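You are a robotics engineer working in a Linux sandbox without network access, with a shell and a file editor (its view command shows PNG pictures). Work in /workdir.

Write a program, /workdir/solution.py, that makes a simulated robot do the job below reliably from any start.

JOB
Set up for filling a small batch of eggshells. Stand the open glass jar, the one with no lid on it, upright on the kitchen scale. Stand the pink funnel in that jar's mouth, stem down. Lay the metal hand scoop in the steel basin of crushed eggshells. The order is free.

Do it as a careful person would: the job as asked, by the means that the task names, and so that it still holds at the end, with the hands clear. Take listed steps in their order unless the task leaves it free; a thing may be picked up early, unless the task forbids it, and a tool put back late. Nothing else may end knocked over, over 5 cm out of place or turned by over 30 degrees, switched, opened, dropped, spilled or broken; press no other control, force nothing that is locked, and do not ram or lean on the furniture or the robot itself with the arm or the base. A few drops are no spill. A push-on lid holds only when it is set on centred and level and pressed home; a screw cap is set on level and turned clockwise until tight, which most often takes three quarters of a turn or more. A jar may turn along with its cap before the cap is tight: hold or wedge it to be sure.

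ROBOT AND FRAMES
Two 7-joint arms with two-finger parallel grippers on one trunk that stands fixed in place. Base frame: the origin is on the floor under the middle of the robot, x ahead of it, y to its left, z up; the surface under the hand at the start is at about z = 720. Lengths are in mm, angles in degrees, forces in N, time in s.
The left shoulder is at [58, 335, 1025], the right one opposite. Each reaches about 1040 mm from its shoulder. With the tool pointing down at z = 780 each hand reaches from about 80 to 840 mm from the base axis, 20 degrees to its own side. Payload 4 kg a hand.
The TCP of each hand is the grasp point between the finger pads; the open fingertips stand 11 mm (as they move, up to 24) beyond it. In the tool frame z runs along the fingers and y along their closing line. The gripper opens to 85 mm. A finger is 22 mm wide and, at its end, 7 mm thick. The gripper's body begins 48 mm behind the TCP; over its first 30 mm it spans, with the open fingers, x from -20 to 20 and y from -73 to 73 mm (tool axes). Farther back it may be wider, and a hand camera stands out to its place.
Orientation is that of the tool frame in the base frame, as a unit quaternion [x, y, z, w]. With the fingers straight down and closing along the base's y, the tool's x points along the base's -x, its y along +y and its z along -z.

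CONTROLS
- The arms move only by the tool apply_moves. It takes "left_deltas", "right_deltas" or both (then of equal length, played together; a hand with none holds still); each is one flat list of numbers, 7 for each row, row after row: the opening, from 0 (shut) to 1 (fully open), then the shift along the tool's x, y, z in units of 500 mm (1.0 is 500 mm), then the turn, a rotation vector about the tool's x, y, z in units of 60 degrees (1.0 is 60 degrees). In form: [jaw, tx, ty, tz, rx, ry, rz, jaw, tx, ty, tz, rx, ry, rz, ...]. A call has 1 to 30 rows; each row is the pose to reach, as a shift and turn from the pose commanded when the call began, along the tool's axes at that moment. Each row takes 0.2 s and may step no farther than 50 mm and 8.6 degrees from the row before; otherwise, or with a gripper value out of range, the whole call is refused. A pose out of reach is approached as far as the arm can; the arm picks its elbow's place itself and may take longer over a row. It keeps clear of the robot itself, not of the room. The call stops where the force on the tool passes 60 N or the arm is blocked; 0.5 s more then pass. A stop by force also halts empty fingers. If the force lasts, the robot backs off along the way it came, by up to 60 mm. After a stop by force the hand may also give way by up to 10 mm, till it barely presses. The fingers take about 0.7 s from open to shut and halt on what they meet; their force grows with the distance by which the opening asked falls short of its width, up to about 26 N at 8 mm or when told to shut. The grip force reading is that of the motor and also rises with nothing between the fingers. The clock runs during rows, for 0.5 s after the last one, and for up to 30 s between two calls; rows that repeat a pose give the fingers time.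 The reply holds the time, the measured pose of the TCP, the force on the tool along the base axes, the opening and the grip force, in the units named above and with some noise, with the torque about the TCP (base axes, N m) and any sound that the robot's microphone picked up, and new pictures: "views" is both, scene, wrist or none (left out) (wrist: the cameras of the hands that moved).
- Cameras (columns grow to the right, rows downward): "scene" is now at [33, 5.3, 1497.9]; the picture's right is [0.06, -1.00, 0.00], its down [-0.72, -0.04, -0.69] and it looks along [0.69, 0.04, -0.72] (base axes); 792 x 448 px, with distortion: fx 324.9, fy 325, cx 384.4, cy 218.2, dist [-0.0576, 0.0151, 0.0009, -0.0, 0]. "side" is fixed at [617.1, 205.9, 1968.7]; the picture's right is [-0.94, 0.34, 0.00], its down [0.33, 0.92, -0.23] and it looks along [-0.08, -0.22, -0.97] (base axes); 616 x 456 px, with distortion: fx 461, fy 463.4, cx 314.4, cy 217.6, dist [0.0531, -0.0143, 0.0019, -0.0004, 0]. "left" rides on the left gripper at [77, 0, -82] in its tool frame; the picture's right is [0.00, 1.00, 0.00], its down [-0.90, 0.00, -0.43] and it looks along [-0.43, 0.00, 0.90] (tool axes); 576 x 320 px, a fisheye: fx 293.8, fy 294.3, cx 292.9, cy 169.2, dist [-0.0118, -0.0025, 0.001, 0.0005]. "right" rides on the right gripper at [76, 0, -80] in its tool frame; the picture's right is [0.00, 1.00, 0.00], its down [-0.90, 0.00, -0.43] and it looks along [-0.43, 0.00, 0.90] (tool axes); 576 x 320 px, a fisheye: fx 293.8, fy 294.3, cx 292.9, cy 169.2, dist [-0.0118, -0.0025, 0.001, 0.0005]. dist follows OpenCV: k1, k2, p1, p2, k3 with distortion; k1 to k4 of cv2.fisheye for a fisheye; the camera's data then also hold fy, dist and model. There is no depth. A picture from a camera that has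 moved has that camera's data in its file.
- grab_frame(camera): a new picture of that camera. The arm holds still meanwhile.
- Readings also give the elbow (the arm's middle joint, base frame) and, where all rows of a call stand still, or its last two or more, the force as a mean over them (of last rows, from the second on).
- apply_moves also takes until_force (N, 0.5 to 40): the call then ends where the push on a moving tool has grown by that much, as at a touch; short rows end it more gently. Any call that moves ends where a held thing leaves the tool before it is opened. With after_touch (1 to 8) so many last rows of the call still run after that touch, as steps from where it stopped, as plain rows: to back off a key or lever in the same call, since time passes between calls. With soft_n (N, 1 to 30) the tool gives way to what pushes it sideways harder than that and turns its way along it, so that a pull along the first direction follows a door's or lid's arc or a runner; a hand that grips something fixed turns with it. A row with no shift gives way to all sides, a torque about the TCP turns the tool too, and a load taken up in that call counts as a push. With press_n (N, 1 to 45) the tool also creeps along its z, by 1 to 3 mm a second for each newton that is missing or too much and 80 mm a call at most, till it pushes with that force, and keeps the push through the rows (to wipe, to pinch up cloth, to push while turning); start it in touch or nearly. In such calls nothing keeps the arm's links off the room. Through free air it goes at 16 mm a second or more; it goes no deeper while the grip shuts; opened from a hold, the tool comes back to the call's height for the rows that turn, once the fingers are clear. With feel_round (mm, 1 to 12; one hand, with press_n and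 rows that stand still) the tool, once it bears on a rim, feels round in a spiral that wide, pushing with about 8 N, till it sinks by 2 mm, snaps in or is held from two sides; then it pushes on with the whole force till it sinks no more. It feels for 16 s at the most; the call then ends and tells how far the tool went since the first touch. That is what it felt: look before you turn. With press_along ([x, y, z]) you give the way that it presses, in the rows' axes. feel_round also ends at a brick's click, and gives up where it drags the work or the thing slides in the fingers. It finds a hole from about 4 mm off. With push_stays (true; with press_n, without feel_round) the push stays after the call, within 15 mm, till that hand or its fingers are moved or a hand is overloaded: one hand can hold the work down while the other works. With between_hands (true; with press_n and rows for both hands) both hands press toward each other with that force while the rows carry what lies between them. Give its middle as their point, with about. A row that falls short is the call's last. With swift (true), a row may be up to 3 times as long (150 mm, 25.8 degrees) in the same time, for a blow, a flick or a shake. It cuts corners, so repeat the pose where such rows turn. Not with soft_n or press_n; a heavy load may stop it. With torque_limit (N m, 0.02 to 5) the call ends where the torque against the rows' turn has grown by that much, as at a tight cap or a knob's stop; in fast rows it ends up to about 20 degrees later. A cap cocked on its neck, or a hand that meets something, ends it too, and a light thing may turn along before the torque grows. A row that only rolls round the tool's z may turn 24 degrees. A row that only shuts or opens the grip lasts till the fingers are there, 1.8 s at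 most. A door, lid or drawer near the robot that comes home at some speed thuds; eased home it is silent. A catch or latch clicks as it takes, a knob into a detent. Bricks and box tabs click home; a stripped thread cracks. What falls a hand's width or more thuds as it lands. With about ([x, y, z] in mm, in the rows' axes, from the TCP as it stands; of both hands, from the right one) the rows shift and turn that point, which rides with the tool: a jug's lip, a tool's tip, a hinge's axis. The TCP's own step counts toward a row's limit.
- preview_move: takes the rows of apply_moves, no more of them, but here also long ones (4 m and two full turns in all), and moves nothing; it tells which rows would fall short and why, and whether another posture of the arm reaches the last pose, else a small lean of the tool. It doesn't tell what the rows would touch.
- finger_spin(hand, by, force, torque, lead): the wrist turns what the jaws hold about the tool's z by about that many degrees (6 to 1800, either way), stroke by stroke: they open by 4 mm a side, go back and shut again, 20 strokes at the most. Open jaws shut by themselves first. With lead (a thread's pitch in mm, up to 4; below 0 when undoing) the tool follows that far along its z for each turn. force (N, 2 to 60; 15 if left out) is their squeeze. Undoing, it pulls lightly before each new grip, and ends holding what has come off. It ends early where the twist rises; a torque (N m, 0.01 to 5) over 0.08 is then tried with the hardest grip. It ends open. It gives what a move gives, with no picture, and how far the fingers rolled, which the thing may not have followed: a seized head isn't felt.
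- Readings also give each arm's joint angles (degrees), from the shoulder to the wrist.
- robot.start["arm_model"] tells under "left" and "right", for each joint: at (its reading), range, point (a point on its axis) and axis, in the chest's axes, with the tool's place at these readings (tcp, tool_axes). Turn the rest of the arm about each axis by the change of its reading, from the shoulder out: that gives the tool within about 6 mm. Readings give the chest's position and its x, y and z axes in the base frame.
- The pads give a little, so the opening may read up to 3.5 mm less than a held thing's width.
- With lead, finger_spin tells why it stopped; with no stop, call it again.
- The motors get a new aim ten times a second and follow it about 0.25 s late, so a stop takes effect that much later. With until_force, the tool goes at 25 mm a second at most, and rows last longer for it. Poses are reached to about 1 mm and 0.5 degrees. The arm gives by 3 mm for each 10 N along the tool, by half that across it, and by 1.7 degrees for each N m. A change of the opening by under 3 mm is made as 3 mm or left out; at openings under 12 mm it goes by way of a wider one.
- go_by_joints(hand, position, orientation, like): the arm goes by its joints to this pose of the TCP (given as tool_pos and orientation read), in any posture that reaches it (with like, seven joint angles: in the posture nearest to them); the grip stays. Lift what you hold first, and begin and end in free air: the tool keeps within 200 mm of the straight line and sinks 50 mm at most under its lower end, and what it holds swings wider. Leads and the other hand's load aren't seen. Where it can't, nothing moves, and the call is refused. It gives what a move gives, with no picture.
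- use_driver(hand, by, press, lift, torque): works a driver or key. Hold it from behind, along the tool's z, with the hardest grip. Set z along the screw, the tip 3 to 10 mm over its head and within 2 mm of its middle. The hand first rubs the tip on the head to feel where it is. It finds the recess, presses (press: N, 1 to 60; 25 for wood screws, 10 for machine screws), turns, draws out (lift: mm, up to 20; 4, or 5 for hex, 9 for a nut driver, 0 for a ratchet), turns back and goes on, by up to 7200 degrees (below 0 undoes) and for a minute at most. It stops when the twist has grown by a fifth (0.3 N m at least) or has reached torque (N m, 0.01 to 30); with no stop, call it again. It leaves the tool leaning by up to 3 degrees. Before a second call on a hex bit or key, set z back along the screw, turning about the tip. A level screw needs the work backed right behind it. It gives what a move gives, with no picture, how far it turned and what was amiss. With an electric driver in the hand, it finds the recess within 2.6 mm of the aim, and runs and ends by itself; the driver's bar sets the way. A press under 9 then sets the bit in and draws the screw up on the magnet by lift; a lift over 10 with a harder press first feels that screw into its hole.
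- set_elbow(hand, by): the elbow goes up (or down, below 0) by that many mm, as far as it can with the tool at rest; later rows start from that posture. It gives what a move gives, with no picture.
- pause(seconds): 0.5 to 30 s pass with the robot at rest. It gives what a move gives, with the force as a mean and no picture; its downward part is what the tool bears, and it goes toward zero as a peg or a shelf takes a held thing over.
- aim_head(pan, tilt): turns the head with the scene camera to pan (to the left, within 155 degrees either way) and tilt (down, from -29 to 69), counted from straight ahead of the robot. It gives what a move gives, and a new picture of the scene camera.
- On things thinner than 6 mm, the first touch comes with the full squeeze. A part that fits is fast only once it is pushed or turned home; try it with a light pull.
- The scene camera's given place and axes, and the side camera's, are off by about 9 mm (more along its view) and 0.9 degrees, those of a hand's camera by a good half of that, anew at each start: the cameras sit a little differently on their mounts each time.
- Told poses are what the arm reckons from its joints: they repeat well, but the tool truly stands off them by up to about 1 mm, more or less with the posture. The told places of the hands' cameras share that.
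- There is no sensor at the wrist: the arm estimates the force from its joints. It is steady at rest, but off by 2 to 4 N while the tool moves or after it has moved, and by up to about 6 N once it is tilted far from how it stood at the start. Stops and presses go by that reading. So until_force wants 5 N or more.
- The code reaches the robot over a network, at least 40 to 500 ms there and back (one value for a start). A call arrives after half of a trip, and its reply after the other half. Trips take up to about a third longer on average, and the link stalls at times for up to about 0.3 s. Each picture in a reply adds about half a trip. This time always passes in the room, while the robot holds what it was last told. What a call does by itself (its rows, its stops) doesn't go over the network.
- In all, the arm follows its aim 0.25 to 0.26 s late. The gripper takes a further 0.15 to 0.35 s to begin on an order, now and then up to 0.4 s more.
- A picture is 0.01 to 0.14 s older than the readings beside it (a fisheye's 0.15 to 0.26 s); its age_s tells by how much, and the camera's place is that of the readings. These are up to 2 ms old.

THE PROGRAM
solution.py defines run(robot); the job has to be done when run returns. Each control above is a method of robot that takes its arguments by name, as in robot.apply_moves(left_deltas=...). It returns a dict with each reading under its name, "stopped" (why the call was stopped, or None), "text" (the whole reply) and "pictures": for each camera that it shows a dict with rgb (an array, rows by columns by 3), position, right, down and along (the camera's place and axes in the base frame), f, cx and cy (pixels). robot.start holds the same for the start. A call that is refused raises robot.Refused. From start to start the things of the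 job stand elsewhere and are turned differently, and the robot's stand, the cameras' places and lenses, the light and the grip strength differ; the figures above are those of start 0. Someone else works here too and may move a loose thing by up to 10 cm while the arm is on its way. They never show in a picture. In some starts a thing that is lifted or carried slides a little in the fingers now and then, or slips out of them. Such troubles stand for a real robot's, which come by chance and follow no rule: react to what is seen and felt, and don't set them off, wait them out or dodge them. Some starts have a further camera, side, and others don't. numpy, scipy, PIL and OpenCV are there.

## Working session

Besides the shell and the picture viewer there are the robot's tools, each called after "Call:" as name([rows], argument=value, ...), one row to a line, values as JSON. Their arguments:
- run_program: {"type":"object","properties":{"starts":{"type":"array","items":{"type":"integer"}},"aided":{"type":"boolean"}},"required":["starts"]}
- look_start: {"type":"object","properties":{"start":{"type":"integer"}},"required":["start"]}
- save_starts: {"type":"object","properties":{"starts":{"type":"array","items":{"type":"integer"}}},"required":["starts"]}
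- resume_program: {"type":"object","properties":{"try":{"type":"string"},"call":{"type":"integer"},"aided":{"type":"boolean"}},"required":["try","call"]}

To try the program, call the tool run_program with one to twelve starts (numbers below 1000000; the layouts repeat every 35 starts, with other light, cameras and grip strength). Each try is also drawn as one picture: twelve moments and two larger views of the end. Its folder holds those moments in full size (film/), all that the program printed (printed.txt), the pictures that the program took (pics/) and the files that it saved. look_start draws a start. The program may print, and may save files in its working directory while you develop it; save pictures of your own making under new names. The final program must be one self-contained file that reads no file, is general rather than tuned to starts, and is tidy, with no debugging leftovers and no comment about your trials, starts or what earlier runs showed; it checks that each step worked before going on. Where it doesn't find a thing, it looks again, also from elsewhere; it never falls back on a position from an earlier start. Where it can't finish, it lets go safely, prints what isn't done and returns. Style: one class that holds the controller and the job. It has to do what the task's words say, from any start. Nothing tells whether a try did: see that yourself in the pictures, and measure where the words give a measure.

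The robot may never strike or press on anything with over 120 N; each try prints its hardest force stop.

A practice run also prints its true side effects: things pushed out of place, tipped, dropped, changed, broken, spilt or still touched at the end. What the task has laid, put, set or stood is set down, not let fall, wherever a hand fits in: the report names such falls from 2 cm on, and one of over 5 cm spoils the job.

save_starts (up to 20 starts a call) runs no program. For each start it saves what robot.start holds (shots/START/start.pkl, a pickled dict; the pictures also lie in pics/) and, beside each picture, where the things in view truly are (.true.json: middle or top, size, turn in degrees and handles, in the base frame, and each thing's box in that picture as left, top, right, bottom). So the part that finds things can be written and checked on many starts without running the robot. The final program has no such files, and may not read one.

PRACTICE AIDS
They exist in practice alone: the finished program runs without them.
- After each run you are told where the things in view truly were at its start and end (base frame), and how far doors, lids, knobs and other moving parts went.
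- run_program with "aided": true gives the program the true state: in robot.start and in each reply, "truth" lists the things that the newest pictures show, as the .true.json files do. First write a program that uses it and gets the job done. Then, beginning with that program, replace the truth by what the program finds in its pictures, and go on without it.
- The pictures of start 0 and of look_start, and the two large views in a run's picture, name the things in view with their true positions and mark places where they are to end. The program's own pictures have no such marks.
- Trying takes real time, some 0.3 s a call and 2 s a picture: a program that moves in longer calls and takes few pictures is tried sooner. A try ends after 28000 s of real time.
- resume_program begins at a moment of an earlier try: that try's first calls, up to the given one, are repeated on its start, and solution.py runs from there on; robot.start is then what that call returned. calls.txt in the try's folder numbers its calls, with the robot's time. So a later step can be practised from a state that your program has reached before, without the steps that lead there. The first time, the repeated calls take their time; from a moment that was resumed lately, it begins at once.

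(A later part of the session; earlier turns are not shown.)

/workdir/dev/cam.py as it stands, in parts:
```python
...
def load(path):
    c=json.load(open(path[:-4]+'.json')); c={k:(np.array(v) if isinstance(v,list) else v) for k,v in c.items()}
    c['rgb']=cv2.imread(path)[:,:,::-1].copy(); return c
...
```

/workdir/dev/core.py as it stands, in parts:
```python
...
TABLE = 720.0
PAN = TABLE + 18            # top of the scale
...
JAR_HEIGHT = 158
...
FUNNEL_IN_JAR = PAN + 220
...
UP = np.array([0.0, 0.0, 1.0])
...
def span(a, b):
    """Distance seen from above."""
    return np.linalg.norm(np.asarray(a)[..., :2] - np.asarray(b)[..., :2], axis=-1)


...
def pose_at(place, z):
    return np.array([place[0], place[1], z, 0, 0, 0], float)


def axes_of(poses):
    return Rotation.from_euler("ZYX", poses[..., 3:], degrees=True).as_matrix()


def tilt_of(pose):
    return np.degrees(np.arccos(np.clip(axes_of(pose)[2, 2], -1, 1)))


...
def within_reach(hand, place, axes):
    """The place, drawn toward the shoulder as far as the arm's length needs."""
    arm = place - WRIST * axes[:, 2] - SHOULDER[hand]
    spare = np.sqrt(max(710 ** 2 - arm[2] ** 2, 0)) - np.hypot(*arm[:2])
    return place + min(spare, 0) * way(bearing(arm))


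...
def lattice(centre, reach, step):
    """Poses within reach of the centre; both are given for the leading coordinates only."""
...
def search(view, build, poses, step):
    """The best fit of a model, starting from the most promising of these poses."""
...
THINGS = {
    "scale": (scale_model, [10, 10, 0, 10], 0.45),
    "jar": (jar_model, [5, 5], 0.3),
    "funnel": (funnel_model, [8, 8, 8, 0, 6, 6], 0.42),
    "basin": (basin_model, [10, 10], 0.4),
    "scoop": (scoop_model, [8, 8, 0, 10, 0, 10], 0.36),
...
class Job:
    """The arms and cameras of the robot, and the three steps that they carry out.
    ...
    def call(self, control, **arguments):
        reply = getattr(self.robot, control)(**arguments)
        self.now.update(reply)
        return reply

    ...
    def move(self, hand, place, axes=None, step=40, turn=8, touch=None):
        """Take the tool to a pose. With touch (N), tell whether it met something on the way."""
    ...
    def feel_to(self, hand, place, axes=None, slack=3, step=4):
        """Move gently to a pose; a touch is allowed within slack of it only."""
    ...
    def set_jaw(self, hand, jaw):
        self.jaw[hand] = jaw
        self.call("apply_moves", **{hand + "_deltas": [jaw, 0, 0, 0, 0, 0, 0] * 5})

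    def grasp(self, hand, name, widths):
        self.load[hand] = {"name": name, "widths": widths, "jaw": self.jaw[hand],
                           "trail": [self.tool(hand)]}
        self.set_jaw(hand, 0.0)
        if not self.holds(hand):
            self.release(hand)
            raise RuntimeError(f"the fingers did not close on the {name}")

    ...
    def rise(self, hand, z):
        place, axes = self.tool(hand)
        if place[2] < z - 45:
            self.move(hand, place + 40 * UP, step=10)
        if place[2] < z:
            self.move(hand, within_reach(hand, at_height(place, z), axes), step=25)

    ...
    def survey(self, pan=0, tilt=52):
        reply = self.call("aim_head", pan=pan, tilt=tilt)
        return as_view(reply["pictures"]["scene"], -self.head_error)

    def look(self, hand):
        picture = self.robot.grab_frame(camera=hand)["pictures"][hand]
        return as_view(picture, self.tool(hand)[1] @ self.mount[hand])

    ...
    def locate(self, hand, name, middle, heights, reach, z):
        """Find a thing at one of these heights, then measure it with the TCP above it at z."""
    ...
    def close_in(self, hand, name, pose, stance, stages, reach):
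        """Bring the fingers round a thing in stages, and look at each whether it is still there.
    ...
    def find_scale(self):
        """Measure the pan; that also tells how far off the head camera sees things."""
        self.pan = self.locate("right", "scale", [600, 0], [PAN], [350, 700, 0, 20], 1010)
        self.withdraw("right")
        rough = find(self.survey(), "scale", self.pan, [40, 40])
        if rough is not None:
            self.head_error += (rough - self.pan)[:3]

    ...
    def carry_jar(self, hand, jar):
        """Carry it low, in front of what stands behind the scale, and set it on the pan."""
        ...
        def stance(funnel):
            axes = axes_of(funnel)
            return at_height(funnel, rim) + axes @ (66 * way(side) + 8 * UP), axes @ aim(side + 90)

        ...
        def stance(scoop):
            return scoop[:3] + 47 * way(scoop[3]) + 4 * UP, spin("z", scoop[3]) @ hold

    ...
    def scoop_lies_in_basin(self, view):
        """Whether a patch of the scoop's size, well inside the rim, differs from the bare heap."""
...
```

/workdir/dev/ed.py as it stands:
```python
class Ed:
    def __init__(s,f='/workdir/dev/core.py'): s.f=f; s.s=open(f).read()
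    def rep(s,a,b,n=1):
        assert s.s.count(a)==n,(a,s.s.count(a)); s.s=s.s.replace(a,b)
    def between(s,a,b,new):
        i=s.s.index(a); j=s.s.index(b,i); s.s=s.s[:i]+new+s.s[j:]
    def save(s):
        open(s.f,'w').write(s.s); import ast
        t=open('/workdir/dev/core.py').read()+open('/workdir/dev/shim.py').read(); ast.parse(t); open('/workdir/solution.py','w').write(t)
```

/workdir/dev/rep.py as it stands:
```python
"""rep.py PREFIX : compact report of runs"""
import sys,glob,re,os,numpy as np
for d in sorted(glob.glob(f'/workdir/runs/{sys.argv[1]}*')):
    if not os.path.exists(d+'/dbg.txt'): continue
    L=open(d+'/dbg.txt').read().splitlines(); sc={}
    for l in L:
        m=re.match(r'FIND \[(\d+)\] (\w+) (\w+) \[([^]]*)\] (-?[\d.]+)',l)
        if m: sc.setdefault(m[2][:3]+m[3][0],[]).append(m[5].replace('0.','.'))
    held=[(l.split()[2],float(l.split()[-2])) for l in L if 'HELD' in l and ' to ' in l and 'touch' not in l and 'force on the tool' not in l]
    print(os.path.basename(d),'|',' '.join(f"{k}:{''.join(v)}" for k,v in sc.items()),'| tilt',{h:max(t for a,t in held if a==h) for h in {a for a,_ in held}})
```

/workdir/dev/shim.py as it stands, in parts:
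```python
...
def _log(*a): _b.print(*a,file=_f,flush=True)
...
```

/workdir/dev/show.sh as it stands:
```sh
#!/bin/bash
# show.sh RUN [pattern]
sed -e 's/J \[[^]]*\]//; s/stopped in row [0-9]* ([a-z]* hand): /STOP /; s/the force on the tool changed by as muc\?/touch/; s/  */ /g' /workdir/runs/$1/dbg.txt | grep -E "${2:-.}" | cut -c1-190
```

```bash
cd /workdir/dev && python - <<'EOF'
from ed import Ed
e=Ed()
e.rep('"jar": (jar_model, [5, 5], 0.3)','"jar": (jar_model, [5, 5], 0.36)')
e.rep('[8, 8, 8, 0, 6, 6], 0.42)','[8, 8, 8, 0, 6, 6], 0.28)')
e.between('def find(view','class Job','''def best_fit(view, name, centres, reach):
    """The likeliest pose of the thing within reach of one of the centres, and its score."""
    build, pitch, _ = THINGS[name]
    poses = np.concatenate([lattice(centre, reach, pitch) for centre in np.atleast_2d(centres)])
    return search(view, build, poses, [step / 2 if far else 0 for far, step in zip(reach, pitch)])


def find(view, name, centres, reach):
    """The pose of the thing within reach of one of the centres, or None if it is not there."""
    pose, score = best_fit(view, name, centres, reach)
    return pose if score >= THINGS[name][2] else None


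def stands(view, name, pose):
    """Whether the thing is at this pose: it fits there, and nowhere round about better."""
    seen, score = best_fit(view, name, pose, [80, 80])
    return span(seen, pose) < 22 and score > 0.6 * THINGS[name][2]


''')
e.rep('''def tilt_of(pose):
    return np.degrees(np.arccos(np.clip(axes_of(pose)[2, 2], -1, 1)))''','''def tilt_of(poses):
    return np.degrees(np.arccos(np.clip(axes_of(poses)[..., 2, 2], -1, 1)))''')
e.rep("self.pan = self.jar = self.funnel = self.jug = self.basin = self.bare_heap = None","""self.pan = self.jar = self.jug = self.basin = self.bare_heap = None
        self.funnel_straight = False
        self.missed_at = {}""")
e.between('        The last look is too close','    # The jar','''        The last look is too close to measure by and only checks. A thing that such a look
        missed, and that is then found in the same place again, has only been hard to see.
        """
        hard_to_see = name in self.missed_at and span(self.missed_at.pop(name), pose) < 20
        seen = pose
        for number, (height, tolerance) in enumerate(stages):
            pose = seen
            place, axes = stance(pose)
            if number == 0:
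                self.move(hand, within_reach(hand, place + height * UP, axes), axes)
            else:
                self.feel_to(hand, place + height * UP, axes)
            seen = find(self.look(hand), name, pose, reach)
            if seen is None or span(stance(seen)[0], place) > tolerance:
                if not hard_to_see:
                    self.missed_at[name] = pose
                    raise RuntimeError(f"the {name} is not seen where it was")
                seen = pose
        return pose

''')
e.between('        if self.pan is None:\n            self.find_scale()','    def carry_jar','''        self.jar = None
        if self.pan is None:
            self.find_scale()
        jar = self.locate(hand, "jar", [600, -200], [TABLE, PAN], [350, 550], 1000)
        jar[2] = PAN if span(jar, self.pan) < 115 else TABLE
        jar = self.close_in(hand, "jar", jar, self.jar_stance, [(60, 15), (26, 5), (0, 4)], [20, 20])
        self.grasp(hand, "jar", (66, 80))
        self.carry_jar(hand, jar)
        self.rise(hand, PAN + JAR_HEIGHT + 35)
        jar = find(self.look(hand), "jar", pose_at(self.pan, PAN), [30, 30])
        if jar is None or span(jar, self.pan) > 15:
            raise RuntimeError("the jar does not stand in the middle of the pan")
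        self.jar = jar

''')
e.rep("        self.funnel = None\n","        self.funnel_straight = False\n")
e.rep("        self.funnel = pose_at(funnel, FUNNEL_IN_JAR)\n","        self.funnel_straight = True\n")
e.rep('''if find(self.survey(), "jar", self.jar, [10, 10]) is None:''','''if not stands(self.survey(), "jar", self.jar):''')
e.rep('''        if scores.max() < 0.35:
            raise RuntimeError("the funnel hangs askew")
        return poses[scores.argmax()]''','''        if scores.max() < 0.25:
            raise RuntimeError("the funnel hangs askew")
        return poses[np.argmax(scores - 0.002 * tilt_of(poses))]''')
e.between('\n        def stands(name','        return [name for name in done','''        placed = self.jar is not None
        topped = placed and stands(view, "funnel", pose_at(self.jar, FUNNEL_IN_JAR))
        done = {"jar": topped or placed and stands(view, "jar", self.jar),
                "funnel": topped and self.funnel_straight,
                "scoop": self.basin is not None and self.scoop_lies_in_basin(view)}
''')
e.rep("ATTEMPTS = 6","ATTEMPTS = 10")
e.save()
EOF
cat > drop.py <<'EOF'

# ---- practice only: let go of the funnel on purpose at the n-th carry leg
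_carry=Job.carry; _legs=[0]
def _c(self,hand,place,*a,**k):
    _carry(self,hand,place,*a,**k)
    if self.load[hand]['name']==DROP[0]:
        _legs[0]+=1
        if _legs[0]==DROP[1]:
            self.set_jaw(hand,DROP[2]); self.set_jaw(hand,0.0); self.call('pause',seconds=2); self.survey(); _log('DROPPED',_truth.get({'funnel':'funnel','scoop':'hand scoop','jar':'strained jar'}[DROP[0]])); raise RuntimeError('dropped on purpose')
Job.carry=_c
EOF
(cat core.py shim.py drop.py; echo "DROP=('funnel',2,0.3)") > ../solution.py
```

```text
(no output)
```

Call:
run_program(starts=[23,33], aided=true)

```text
start 23: the program ran to its end; ended at 253 s after 108 calls; force stops 0; side effects: none; picture: runs/016_start23/film.png
truly, at the start (base frame, mm): strained jar middle [381.0, -308.0, 799.0], turned 137.0 degrees; kitchen scale pan top [598.0, -100.0, 738.0], turned -90.0 degrees; funnel middle [510.0, 108.0, 834.0], turned -90.0 degrees; hand scoop middle [385.0, 506.0, 741.0], turned -59.0 degrees; steel basin middle [800.0, 200.0, 773.0], turned -90.0 degrees; measuring jug middle [525.0, 120.0, 792.0], turned 0.0 degrees; kitchen scale tare button middle [494.0, -155.0, 739.0], slid to -0.0 (shut 0.0, open 2.0); kitchen scale middle [580.0, -100.0, 729.0], turned -90.0 degrees
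truly, at the end (base frame, mm): strained jar middle [596.0, -99.0, 817.0], turned 157.0 degrees; kitchen scale pan top [598.0, -100.0, 738.0], turned -90.0 degrees; funnel middle [592.0, -110.0, 888.0], turned -105.0 degrees; hand scoop middle [737.0, 251.0, 842.0], turned -128.0 degrees; steel basin middle [800.0, 200.0, 773.0], turned -90.0 degrees; lid middle [420.0, -460.0, 727.0], turned -90.0 degrees
truly, parts that move: kitchen scale tare button slides from 0 (shut) to 2 (open) mm: -0 at the start, -0 to -0 on the way, -0 at the end
Trouble: dropped on purpose.
Done.

start 33: the program ran to its end; ended at 219 s after 107 calls; force stops 0; side effects: none; picture: runs/016_start33/film.png
truly, at the start (base frame, mm): strained jar middle [425.0, -157.0, 799.0], turned 117.0 degrees; kitchen scale pan top [648.0, -100.0, 738.0], turned -90.0 degrees; funnel middle [560.0, 108.0, 834.0], turned -90.0 degrees; hand scoop middle [536.0, 438.0, 741.0], turned 127.0 degrees; steel basin middle [850.0, 200.0, 773.0], turned -90.0 degrees; measuring jug middle [575.0, 120.0, 792.0], turned 0.0 degrees; kitchen scale tare button middle [544.0, -155.0, 739.0], slid to -0.0 (shut 0.0, open 2.0)
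truly, at the end (base frame, mm): strained jar middle [649.0, -100.0, 817.0], turned 113.0 degrees; kitchen scale pan top [648.0, -100.0, 738.0], turned -90.0 degrees; funnel middle [647.0, -113.0, 888.0], turned -103.0 degrees; hand scoop middle [781.0, 151.0, 843.0], turned 122.0 degrees; steel basin middle [850.0, 200.0, 773.0], turned -90.0 degrees; lid middle [470.0, -460.0, 727.0], turned -90.0 degrees
truly, parts that move: kitchen scale tare button slides from 0 (shut) to 2 (open) mm: -0 at the start, -0 to -0 on the way, -0 at the end
Trouble: dropped on purpose.
Done.
```

```bash
cd /workdir && python dev/rep.py 016; for s in 23 33; do dev/show.sh 016_start$s | grep -A22 DROPPED | grep -v "^ \[.* o [0-9.]* $" | cut -c1-200; done
```

```text
016_start23 | scar:.76.76 scaf:.62 jarr:.51.32.32.35 jarf:.48.50.48.49.65 funr:.08.61.08.65.65.65 funf:.46.79.76.71.61.81.75.70.48 basr:.71 basf:.62 scor:.71 scof:.60.68.65.59 | tilt {'r': 5.0, 'l': 1.0}
016_start33 | scar:.75.75 scaf:.69 jarr:.63.59.59.54 jarf:.71.73.72.69.68 funr:.11.54.11.58.57.57 funf:.72.79.75.74.74.79.70.72.64 basr:.67 basf:.65 scor:.67 scof:.65.67.69.71 | tilt {'r': 5.0, 'l': 5.0}
DROPPED {'name': 'funnel', 'centre': [518.0, 117.0, 834.0], 'size': [158.0, 135.0, 141.0], 'yaw': -88.0, 'tilt': 6, 'foot_top_z': [753.0, 916.0]}
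PRINT Trouble: dropped on purpose.
 [46] jaw right 0.3 25.9 0.1
FIND [48] funnel radi [615.8 -80.7 958. 0. 0. 0. ] 0.08 [518.0, 117.0, 834.0] -88.0 6
FIND [48] jar radi [592.3 -96.7 738. 0. 0. 0. ] 0.32 [596.0, -99.0, 817.0] 157.0 0
LEFT ['funnel', 'scoop']
FIND [49] funnel radi [513.5 124.5 904. 0. 0. 0. ] 0.65 [518.0, 117.0, 834.0] -88.0 6
FIND [51] funnel fish [507.5 124.8 904. 0. 0. 0. ] 0.61 [518.0, 117.0, 834.0] -88.0 6
FIND [54] funnel fish [510.5 129. 896. 0. -6.8 3.9] 0.81 [518.0, 117.0, 834.0] -88.0 6
 [55] t128.4 r to [464. 81. 943.] err [-0.4 -0.2 -0.1] F [1.1, -0.7, -0.1] o 25.2 5 
FIND [56] funnel fish [510.5 127.8 901.2 0. -6.4 3.9] 0.75 [518.0, 117.0, 834.0] -88.0 6
 [57] t132.2 r to [464. 80. 904.] err [-0.1 0.3 -0.4] F [0.1, -1.0, -0.3] o 25.2 5 
FIND [58] funnel fish [510.8 127.8 902.8 0. -4.9 4.3] 0.70 [518.0, 117.0, 834.0] -88.0 6
 [59] jaw right 0.0 3.8 36.5 HELD [ 51.4 40.1 -70.6] 5 756.0
 [60] t137.4 r to [464. 80. 954.] err [-0.1 0. -1.7] F [0.7, 0.0, -0.2] o 3.8 HELD [ 40.6 33.5 -80.3] 5 794.0
 [61] t140.2 r to [ 464. 80. 1049.] err [-0.4 1. -0.2] F [0.0, -1.0, 0.1] o 3.8 HELD [ 40.9 32.5 -79.8] 5 890.0
 [62] t142.4 r to [ 488. 12. 1070.] err [-0. -0.4 -0.1] F [-0.9, 0.4, -0.5] o 3.8 HELD [ 39.8 32.2 -79.9] 5 911.0
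 [63] t145.4 r to [ 536. -124. 1070.] err [-0. -0.6 -0.1] F [0.4, -1.3, 0.2] o 3.8 HELD [ 51.3 16. -79.9] 4 914.0
FIND [64] jar radi [593.9 -97. 738. 0. 0. 0. ] 0.35 [596.0, -99.0, 817.0] 157.0 0
HANG [ 594.9 -98.5 1057.6 0. 4. 0. ] mid [590. -98.5 987.2] [589. -97.9 990. ] 4
DROPPED {'name': 'funnel', 'centre': [565.0, 110.0, 834.0], 'size': [158.0, 135.0, 141.0], 'yaw': -87.0, 'tilt': 4, 'foot_top_z': [758.0, 910.0]}
PRINT Trouble: dropped on purpose.
 [46] jaw right 0.3 26.0 0.0
FIND [48] funnel radi [643.2 -99.8 958. 0. 0. 0. ] 0.11 [565.0, 110.0, 834.0] -87.0 4
FIND [48] jar radi [ 649.1 -103.9 738. 0. 0. 0. ] 0.59 [649.0, -100.0, 817.0] 113.0 0
LEFT ['funnel', 'scoop']
FIND [49] funnel radi [569. 124.5 904. 0. 0. 0. ] 0.58 [565.0, 110.0, 834.0] -87.0 4
FIND [51] funnel fish [562.5 120.2 904. 0. 0. 0. ] 0.74 [565.0, 110.0, 834.0] -87.0 4
FIND [54] funnel fish [560.2 120.8 903.8 0. -4.7 0. ] 0.79 [565.0, 110.0, 834.0] -87.0 4
 [55] t113.3 r to [511. 76. 948.] err [ 0.6 0.5 -0.1] F [-0.3, -0.2, -0.2] o 26.0 5 
FIND [56] funnel fish [556.5 123.2 901.2 0. -6.9 2.1] 0.70 [565.0, 110.0, 834.0] -87.0 4
 [57] t116.6 r to [507. 79. 904.] err [ 0.2 -0.1 0.5] F [0.4, 0.5, -0.5] o 26.0 5 
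FIND [58] funnel fish [560. 119. 906. 0. -3. 1.1] 0.72 [565.0, 110.0, 834.0] -87.0 4
 [59] jaw right 0.0 2.8 33.1 HELD [ 53.6 34.3 -70. ] 4 760.0
 [60] t120.8 r to [508. 79. 954.] err [ 0.3 0.2 -1.6] F [1.6, 0.1, -1.0] o 2.8 HELD [ 43.1 30.9 -79.4] 5 796.0
 [61] t123.4 r to [ 508. 79. 1049.] err [-0.4 0.2 0.1] F [0.8, 0.8, -1.4] o 2.8 HELD [ 43.8 30.9 -79.1] 5 893.0
 [62] t125.3 r to [ 534. 11. 1070.] err [-0. -0.7 0.1] F [0.0, 0.1, -0.9] o 2.8 HELD [ 43.6 30.3 -79.1] 5 914.0
 [63] t128.1 r to [ 588. -124. 1070.] err [-0.6 0.5 -0.1] F [0.8, 0.5, 0.4] o 2.8 HELD [ 52.4 13.2 -78.9] 4 915.0
FIND [64] jar radi [ 649.5 -103.8 738. 0. 0. 0. ] 0.54 [649.0, -100.0, 817.0] 113.0 0
HANG [ 648.2 -100.2 1059.1 0. 6. 2. ] mid [640.8 -97.7 989. ] [642.6 -98.8 991. ] 4
```

```bash
cd /workdir/dev && cat core.py shim.py > ../solution.py
```

```text
(no output)
```

Call:
run_program(starts=[105,107,109,110,111,113,114,115,116,117,119,121], aided=true)

```text
start 105: the program ran to its end; ended at 225 s after 97 calls; force stops 0; side effects: none; picture: runs/017_start105/film.png
truly, at the start (base frame, mm): strained jar middle [358.0, -185.0, 799.0], turned -4.0 degrees; kitchen scale pan top [598.0, -100.0, 738.0], turned -90.0 degrees; funnel middle [510.0, 108.0, 834.0], turned -90.0 degrees; hand scoop middle [448.0, 341.0, 741.0], turned -31.0 degrees; steel basin middle [800.0, 200.0, 773.0], turned -90.0 degrees; measuring jug middle [525.0, 120.0, 792.0], turned 0.0 degrees
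truly, at the end (base frame, mm): strained jar middle [599.0, -101.0, 817.0], turned -11.0 degrees; kitchen scale pan top [598.0, -100.0, 738.0], turned -90.0 degrees; funnel middle [594.0, -114.0, 888.0], turned -112.0 degrees; hand scoop middle [735.0, 246.0, 841.0], turned -126.0 degrees; steel basin middle [800.0, 200.0, 773.0], turned -90.0 degrees; lid middle [420.0, -460.0, 727.0], turned -90.0 degrees
truly, parts that move: kitchen scale tare button slides from 0 (shut) to 2 (open) mm: -0 at the start, -0 to -0 on the way, -0 at the end
Trouble: the jar is not seen where it was.
Done.

start 107: the program ran to its end; ended at 248 s after 108 calls; force stops 0; side effects: none; picture: runs/017_start107/film.png
truly, at the start (base frame, mm): strained jar middle [387.0, -293.0, 799.0], turned -117.0 degrees; kitchen scale pan top [598.0, -100.0, 738.0], turned -90.0 degrees; funnel middle [510.0, 108.0, 834.0], turned -90.0 degrees; hand scoop middle [449.0, 406.0, 741.0], turned -17.0 degrees; steel basin middle [800.0, 200.0, 773.0], turned -90.0 degrees; measuring jug middle [525.0, 120.0, 792.0], turned 0.0 degrees
truly, at the end (base frame, mm): strained jar middle [599.0, -102.0, 817.0], turned -101.0 degrees; kitchen scale pan top [598.0, -100.0, 738.0], turned -90.0 degrees; funnel middle [595.0, -113.0, 888.0], turned -112.0 degrees; hand scoop middle [725.0, 177.0, 844.0], turned 108.0 degrees; steel basin middle [800.0, 200.0, 773.0], turned -90.0 degrees; lid middle [420.0, -460.0, 727.0], turned -90.0 degrees
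truly, parts that move: kitchen scale tare button slides from 0 (shut) to 2 (open) mm: -0 at the start, -0 to -0 on the way, -0 at the end
Trouble: the scoop slipped from the fingers.
Done.

start 109: the program ran to its end; ended at 222 s after 96 calls; force stops 0; side effects: none; picture: runs/017_start109/film.png
truly, at the start (base frame, mm): strained jar middle [363.0, -262.0, 799.0], turned -140.0 degrees; kitchen scale pan top [548.0, -50.0, 738.0], turned -90.0 degrees; funnel middle [460.0, 158.0, 834.0], turned -90.0 degrees; hand scoop middle [434.0, 512.0, 741.0], turned 79.0 degrees; steel basin middle [750.0, 250.0, 773.0], turned -90.0 degrees; measuring jug middle [475.0, 170.0, 792.0], turned 0.0 degrees; kitchen scale tare button middle [444.0, -105.0, 739.0], slid to -0.0 (shut 0.0, open 2.0)
truly, at the end (base frame, mm): strained jar middle [549.0, -53.0, 817.0], turned -122.0 degrees; kitchen scale pan top [548.0, -50.0, 738.0], turned -90.0 degrees; funnel middle [547.0, -63.0, 888.0], turned -111.0 degrees; hand scoop middle [667.0, 266.0, 841.0], turned 80.0 degrees; steel basin middle [750.0, 250.0, 773.0], turned -90.0 degrees; lid middle [370.0, -410.0, 727.0], turned -90.0 degrees; measuring jug middle [475.0, 169.0, 792.0], turned -1.0 degrees
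truly, parts that move: kitchen scale tare button slides from 0 (shut) to 2 (open) mm: -0 at the start, -0 to -0 on the way, -0 at the end
Trouble: the jar is not seen where it was.
Done.

start 110: the program ran to its end; ended at 195 s after 96 calls; force stops 0; side effects: none; picture: runs/017_start110/film.png
truly, at the start (base frame, mm): strained jar middle [383.0, -97.0, 799.0], turned -61.0 degrees; kitchen scale pan top [598.0, -100.0, 738.0], turned -90.0 degrees; funnel middle [510.0, 108.0, 834.0], turned -90.0 degrees; hand scoop middle [468.0, 476.0, 741.0], turned -177.0 degrees; steel basin middle [800.0, 200.0, 773.0], turned -90.0 degrees; measuring jug middle [525.0, 120.0, 792.0], turned 0.0 degrees; white bottle cap middle [831.0, 493.0, 1099.0], turned -46.0 degrees
truly, at the end (base frame, mm): strained jar middle [600.0, -100.0, 817.0], turned -81.0 degrees; kitchen scale pan top [598.0, -100.0, 738.0], turned -90.0 degrees; funnel middle [593.0, -108.0, 888.0], turned -117.0 degrees; hand scoop middle [725.0, 229.0, 842.0], turned -114.0 degrees; steel basin middle [800.0, 200.0, 773.0], turned -90.0 degrees; lid middle [420.0, -460.0, 727.0], turned -90.0 degrees
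truly, parts that move: kitchen scale tare button slides from 0 (shut) to 2 (open) mm: -0 at the start, -0 to -0 on the way, -0 at the end
Trouble: the jar is not seen where it was.
Done.

start 111: the program ran to its end; ended at 194 s after 89 calls; force stops 0; side effects: none; picture: runs/017_start111/film.png
truly, at the start (base frame, mm): strained jar middle [617.0, -360.0, 799.0], turned 7.0 degrees; kitchen scale pan top [598.0, -100.0, 738.0], turned -90.0 degrees; funnel middle [510.0, 108.0, 834.0], turned -90.0 degrees; hand scoop middle [365.0, 433.0, 741.0], turned 108.0 degrees; steel basin middle [800.0, 200.0, 773.0], turned -90.0 degrees; measuring jug middle [525.0, 120.0, 792.0], turned 0.0 degrees; kitchen scale tare button middle [494.0, -155.0, 739.0], slid to -0.0 (shut 0.0, open 2.0)
truly, at the end (base frame, mm): strained jar middle [600.0, -97.0, 817.0], turned 33.0 degrees; kitchen scale pan top [598.0, -100.0, 738.0], turned -90.0 degrees; funnel middle [594.0, -107.0, 888.0], turned -114.0 degrees; hand scoop middle [726.0, 231.0, 842.0], turned -113.0 degrees; steel basin middle [800.0, 200.0, 773.0], turned -90.0 degrees; lid middle [420.0, -460.0, 727.0], turned -90.0 degrees
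truly, parts that move: kitchen scale tare button slides from 0 (shut) to 2 (open) mm: -0 at the start, -0 to -0 on the way, -0 at the end
Done.

start 113: the program ran to its end; ended at 186 s after 87 calls; force stops 0; side effects: none; picture: runs/017_start113/film.png
truly, at the start (base frame, mm): strained jar middle [493.0, -224.0, 799.0], turned 180.0 degrees; kitchen scale pan top [648.0, -50.0, 738.0], turned -90.0 degrees; funnel middle [560.0, 158.0, 834.0], turned -90.0 degrees; hand scoop middle [586.0, 585.0, 741.0], turned 113.0 degrees; steel basin middle [850.0, 250.0, 773.0], turned -90.0 degrees; kitchen scale tare button middle [544.0, -105.0, 739.0], slid to -0.0 (shut 0.0, open 2.0); kitchen scale middle [630.0, -50.0, 729.0], turned -90.0 degrees; measuring jug middle [575.0, 170.0, 792.0], turned 0.0 degrees
truly, at the end (base frame, mm): strained jar middle [652.0, -48.0, 817.0], turned -169.0 degrees; kitchen scale pan top [648.0, -50.0, 738.0], turned -90.0 degrees; funnel middle [649.0, -60.0, 888.0], turned -110.0 degrees; hand scoop middle [783.0, 197.0, 843.0], turned 124.0 degrees; steel basin middle [850.0, 250.0, 773.0], turned -90.0 degrees; lid middle [470.0, -410.0, 727.0], turned -90.0 degrees
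truly, parts that move: kitchen scale tare button slides from 0 (shut) to 2 (open) mm: -0 at the start, -0 to -0 on the way, -0 at the end
Done.

start 114: the program ran to its end; ended at 191 s after 89 calls; force stops 0; side effects: none; picture: runs/017_start114/film.png
truly, at the start (base frame, mm): strained jar middle [557.0, -338.0, 799.0], turned 119.0 degrees; kitchen scale pan top [598.0, -50.0, 738.0], turned -90.0 degrees; funnel middle [510.0, 158.0, 834.0], turned -90.0 degrees; hand scoop middle [439.0, 425.0, 741.0], turned 12.0 degrees; steel basin middle [800.0, 250.0, 773.0], turned -90.0 degrees; measuring jug middle [525.0, 170.0, 792.0], turned 0.0 degrees; kitchen scale tare button middle [494.0, -105.0, 739.0], slid to -0.0 (shut 0.0, open 2.0); kitchen scale middle [580.0, -50.0, 729.0], turned -90.0 degrees; blue canister cap middle [808.0, 26.0, 907.0], turned -87.0 degrees
truly, at the end (base frame, mm): strained jar middle [601.0, -49.0, 817.0], turned 146.0 degrees; kitchen scale pan top [598.0, -50.0, 738.0], turned -90.0 degrees; funnel middle [593.0, -62.0, 889.0], turned -110.0 degrees; hand scoop middle [732.0, 296.0, 841.0], turned -122.0 degrees; steel basin middle [800.0, 250.0, 773.0], turned -90.0 degrees; lid middle [420.0, -410.0, 727.0], turned -90.0 degrees
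truly, parts that move: kitchen scale tare button slides from 0 (shut) to 2 (open) mm: -0 at the start, -0 to -0 on the way, -0 at the end
Done.

start 115: the program ran to its end; ended at 177 s after 86 calls; force stops 0; side effects: none; picture: runs/017_start115/film.png
truly, at the start (base frame, mm): strained jar middle [388.0, -224.0, 799.0], turned 42.0 degrees; kitchen scale pan top [598.0, -150.0, 738.0], turned -90.0 degrees; funnel middle [510.0, 58.0, 834.0], turned -90.0 degrees; hand scoop middle [538.0, 374.0, 741.0], turned 95.0 degrees; steel basin middle [800.0, 150.0, 773.0], turned -90.0 degrees; kitchen scale tare button middle [494.0, -205.0, 739.0], slid to -0.0 (shut 0.0, open 2.0); measuring jug middle [525.0, 70.0, 792.0], turned 0.0 degrees; kitchen scale middle [580.0, -150.0, 729.0], turned -90.0 degrees; blue canister cap middle [808.0, -74.0, 907.0], turned -87.0 degrees
truly, at the end (base frame, mm): strained jar middle [598.0, -151.0, 817.0], turned 42.0 degrees; kitchen scale pan top [598.0, -150.0, 738.0], turned -90.0 degrees; funnel middle [590.0, -164.0, 889.0], turned -112.0 degrees; hand scoop middle [728.0, 112.0, 843.0], turned 116.0 degrees; steel basin middle [800.0, 150.0, 773.0], turned -90.0 degrees; lid middle [420.0, -510.0, 727.0], turned -90.0 degrees
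truly, parts that move: kitchen scale tare button slides from 0 (shut) to 2 (open) mm: -0 at the start, -0 to -0 on the way, -0 at the end
Done.

start 116: the program ran to its end; ended at 179 s after 87 calls; force stops 0; side effects: none; picture: runs/017_start116/film.png
truly, at the start (base frame, mm): strained jar middle [663.0, -403.0, 799.0], turned -21.0 degrees; kitchen scale pan top [598.0, -100.0, 738.0], turned -90.0 degrees; funnel middle [510.0, 108.0, 834.0], turned -90.0 degrees; hand scoop middle [491.0, 412.0, 741.0], turned 3.0 degrees; steel basin middle [800.0, 200.0, 773.0], turned -90.0 degrees; measuring jug middle [525.0, 120.0, 792.0], turned 0.0 degrees
truly, at the end (base frame, mm): strained jar middle [595.0, -100.0, 817.0], turned 9.0 degrees; kitchen scale pan top [598.0, -100.0, 738.0], turned -90.0 degrees; funnel middle [587.0, -113.0, 889.0], turned -111.0 degrees; hand scoop middle [723.0, 178.0, 843.0], turned 107.0 degrees; steel basin middle [800.0, 200.0, 773.0], turned -90.0 degrees; lid middle [420.0, -460.0, 727.0], turned -90.0 degrees
truly, parts that move: kitchen scale tare button slides from 0 (shut) to 2 (open) mm: -0 at the start, -0 to -0 on the way, -0 at the end
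Done.

start 117: the program ran to its end; ended at 227 s after 91 calls; force stops 0; side effects: none; picture: runs/017_start117/film.png
truly, at the start (base frame, mm): strained jar middle [679.0, -372.0, 799.0], turned -101.0 degrees; kitchen scale pan top [648.0, -50.0, 738.0], turned -90.0 degrees; funnel middle [560.0, 158.0, 834.0], turned -90.0 degrees; hand scoop middle [500.0, 500.0, 741.0], turned 177.0 degrees; steel basin middle [850.0, 250.0, 773.0], turned -90.0 degrees; kitchen scale tare button middle [544.0, -105.0, 739.0], slid to -0.0 (shut 0.0, open 2.0); measuring jug middle [575.0, 170.0, 792.0], turned 0.0 degrees; kitchen scale middle [630.0, -50.0, 729.0], turned -90.0 degrees; lid middle [470.0, -410.0, 727.0], turned -90.0 degrees
truly, at the end (base frame, mm): strained jar middle [650.0, -47.0, 817.0], turned -72.0 degrees; kitchen scale pan top [648.0, -50.0, 738.0], turned -90.0 degrees; funnel middle [645.0, -59.0, 888.0], turned -110.0 degrees; hand scoop middle [762.0, 273.0, 841.0], turned -110.0 degrees; steel basin middle [850.0, 250.0, 773.0], turned -90.0 degrees; lid middle [470.0, -410.0, 727.0], turned -90.0 degrees
truly, parts that move: kitchen scale tare button slides from 0 (shut) to 2 (open) mm: -0 at the start, -0 to -0 on the way, -0 at the end
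Done.

start 119: the program ran to its end; ended at 189 s after 87 calls; force stops 0; side effects: none; picture: runs/017_start119/film.png
truly, at the start (base frame, mm): strained jar middle [414.0, -295.0, 799.0], turned 167.0 degrees; kitchen scale pan top [648.0, -50.0, 738.0], turned -90.0 degrees; funnel middle [560.0, 158.0, 834.0], turned -90.0 degrees; hand scoop middle [589.0, 586.0, 741.0], turned -171.0 degrees; steel basin middle [850.0, 250.0, 773.0], turned -90.0 degrees; measuring jug middle [575.0, 170.0, 792.0], turned 0.0 degrees
truly, at the end (base frame, mm): strained jar middle [651.0, -50.0, 817.0], turned -169.0 degrees; kitchen scale pan top [648.0, -50.0, 738.0], turned -90.0 degrees; funnel middle [646.0, -61.0, 888.0], turned -113.0 degrees; hand scoop middle [787.0, 202.0, 842.0], turned 127.0 degrees; steel basin middle [850.0, 250.0, 773.0], turned -90.0 degrees; lid middle [470.0, -410.0, 727.0], turned -90.0 degrees
truly, parts that move: kitchen scale tare button slides from 0 (shut) to 2 (open) mm: -0 at the start, -0 to -0 on the way, -0 at the end
Done.

start 121: the program ran to its end; ended at 179 s after 87 calls; force stops 0; side effects: none; picture: runs/017_start121/film.png
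truly, at the start (base frame, mm): strained jar middle [406.0, -292.0, 799.0], turned -65.0 degrees; kitchen scale pan top [598.0, -100.0, 738.0], turned -90.0 degrees; funnel middle [510.0, 108.0, 834.0], turned -90.0 degrees; hand scoop middle [426.0, 249.0, 741.0], turned -176.0 degrees; steel basin middle [800.0, 200.0, 773.0], turned -90.0 degrees; measuring jug middle [525.0, 120.0, 792.0], turned 0.0 degrees; kitchen scale tare button middle [494.0, -155.0, 739.0], slid to -0.0 (shut 0.0, open 2.0)
truly, at the end (base frame, mm): strained jar middle [600.0, -101.0, 817.0], turned -49.0 degrees; kitchen scale pan top [598.0, -100.0, 738.0], turned -90.0 degrees; funnel middle [596.0, -113.0, 888.0], turned -111.0 degrees; hand scoop middle [722.0, 217.0, 843.0], turned 79.0 degrees; steel basin middle [800.0, 200.0, 773.0], turned -90.0 degrees; lid middle [420.0, -460.0, 727.0], turned -90.0 degrees
truly, parts that move: kitchen scale tare button slides from 0 (shut) to 2 (open) mm: -0 at the start, -0 to -0 on the way, -0 at the end
Done.
```

```bash
cd /workdir && python dev/rep.py 017
```

```text
017_start105 | scar:.63.63 scaf:.66 jarr:.59.57.44.40 jarf:.69.26.71.71.69.65.68 funr:.08.55.53.53 funf:.71.81.74.75.64 basr:.55 basf:.63 scor:.62 scof:.57.70.73.73 | tilt {'l': 4.0, 'r': 4.0}
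017_start107 | scar:.74.74 scaf:.69 jarr:.54.34.35 jarf:.50.56.52.53.67 funr:.11.62.64.63.64 funf:.64.81.77.77.67 basr:.68 basf:.63 scor:.70.70 scof:.61.74.74.70.59.71.71.68 | tilt {'l': 25.0, 'r': 4.0}
017_start109 | scar:.77.77 scaf:.69 jarr:.54.61.42.37 jarf:.57.12.53.61.59.58.64 funr:.12.65.55.55 funf:.61.79.73.74.67 basr:.68 basf:.62 scor:.73 scof:.64.72.72.70 | tilt {'l': 1.0, 'r': 4.0}
017_start110 | scar:.76.76 scaf:.68 jarr:.56.58.43.40 jarf:.67.11.75.74.75.68.69 funr:.09.59.64.64 funf:.65.80.76.78.70 basr:.69 basf:.61 scor:.67 scof:.66.67.67.67 | tilt {'l': 3.0, 'r': 4.0}
017_start111 | scar:.77.77 scaf:.69 jarr:.53.43.39 jarf:.66.66.64.60.66 funr:.12.62.67.67 funf:.67.81.76.77.70 basr:.74 basf:.64 scor:.73 scof:.66.60.63.62 | tilt {'l': 2.0, 'r': 4.0}
017_start113 | scar:.78.77 scaf:.69 jarr:.57.47.42 jarf:.69.57.61.60.69 funr:.12.55.63.63 funf:.66.81.72.73.66 basr:.72 basf:.65 scor:.66 scof:.66.70.70.73 | tilt {'l': 5.0, 'r': 4.0}
017_start114 | scar:.78.79 scaf:.69 jarr:.60.52.47 jarf:.71.59.57.57.66 funr:.11.58.62.62 funf:.67.82.75.75.72 basr:.71 basf:.64 scor:.74 scof:.71.74.76.70 | tilt {'l': 2.0, 'r': 4.0}
017_start115 | scar:.75.75 scaf:.69 jarr:.49.39.44 jarf:.65.65.64.64.68 funr:.12.70.55.55 funf:.59.80.72.74.72 basr:.70 basf:.62 scor:.70 scof:.62.70.73.73 | tilt {'l': 1.0, 'r': 4.0}
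017_start116 | scar:.74.74 scaf:.69 jarr:.58.45.38 jarf:.72.66.70.69.68 funr:.08.56.61.62 funf:.61.80.72.70.71 basr:.66 basf:.66 scor:.73 scof:.70.76.75.68 | tilt {'l': 0.0, 'r': 4.0}
017_start117 | scar:.78.77 scaf:.71 jarr:.45.38.36 jarf:.73.70.74.70.67 funr:.09.61.66.66 funf:.67.81.75.76.74 basr:.69 basf:.64 scor:.65 scof:.68.73.67.64 | tilt {'l': 3.0, 'r': 4.0}
017_start119 | scar:.78.78 scaf:.70 jarr:.52.52.47 jarf:.57.63.59.61.69 funr:.12.56.68.69 funf:.65.80.75.75.67 basr:.70 basf:.63 scor:.63 scof:.68.70.70.67 | tilt {'l': 9.0, 'r': 5.0}
017_start121 | scar:.76.76 scaf:.68 jarr:.68.47.43 jarf:.54.61.58.57.66 funr:.09.57.55.55 funf:.63.79.71.68.61 basr:.70 basf:.64 scor:.72 scof:.71.65.69.71 | tilt {'l': 1.0, 'r': 4.0}
```

View /workdir/runs/017_start117/film.png

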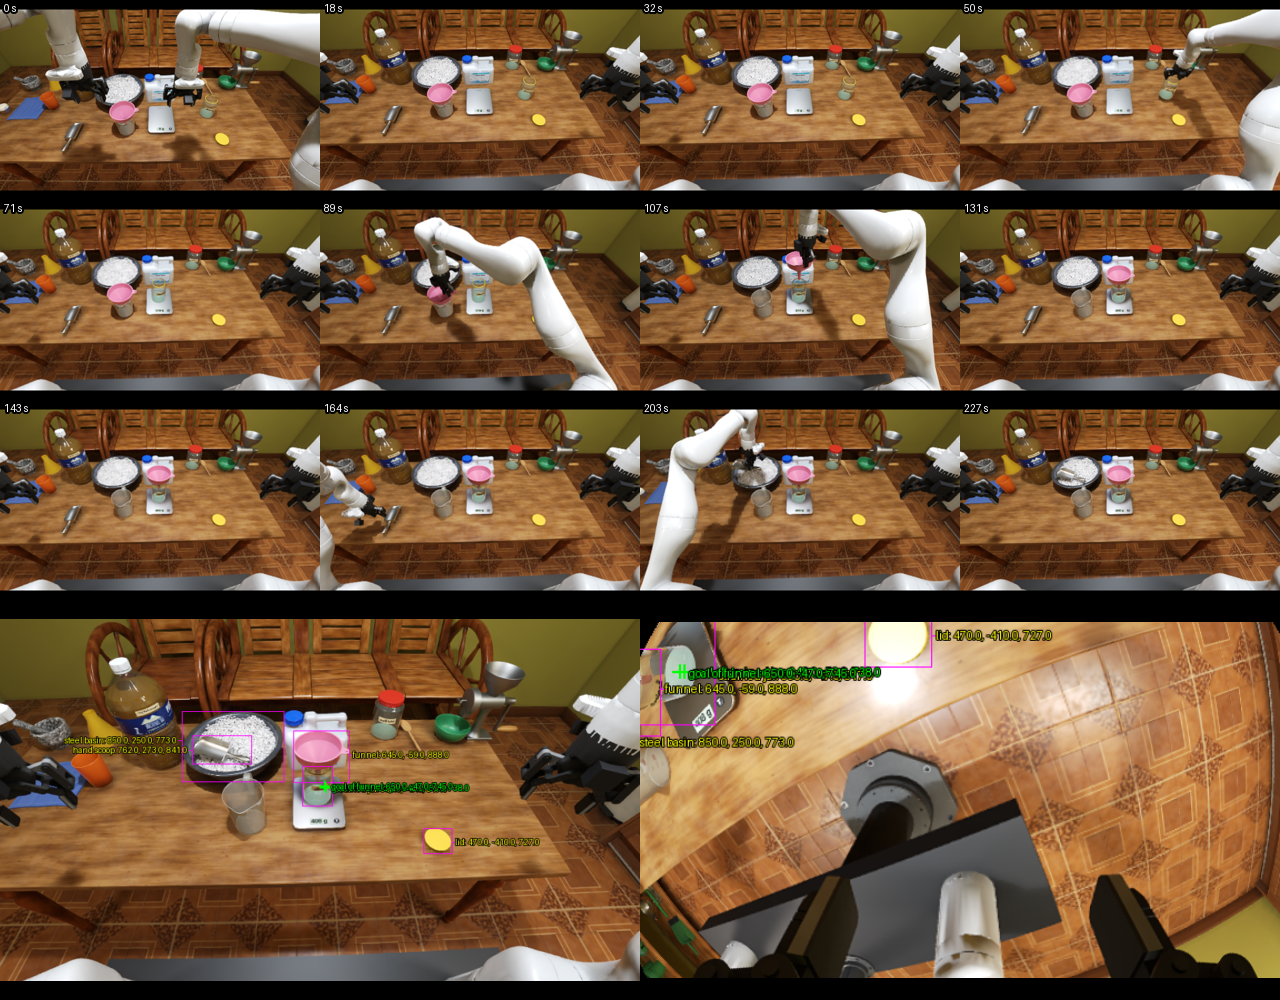

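```bash
cd /workdir && cp dev/core.py solution.py && cp dev/core.py dev/core_v2.py && wc -l solution.py && awk 'length>100' solution.py
```

```text
833 solution.py
        jar = self.close_in(hand, "jar", jar, self.jar_stance, [(60, 15), (26, 5), (0, 4)], [20, 20])
```

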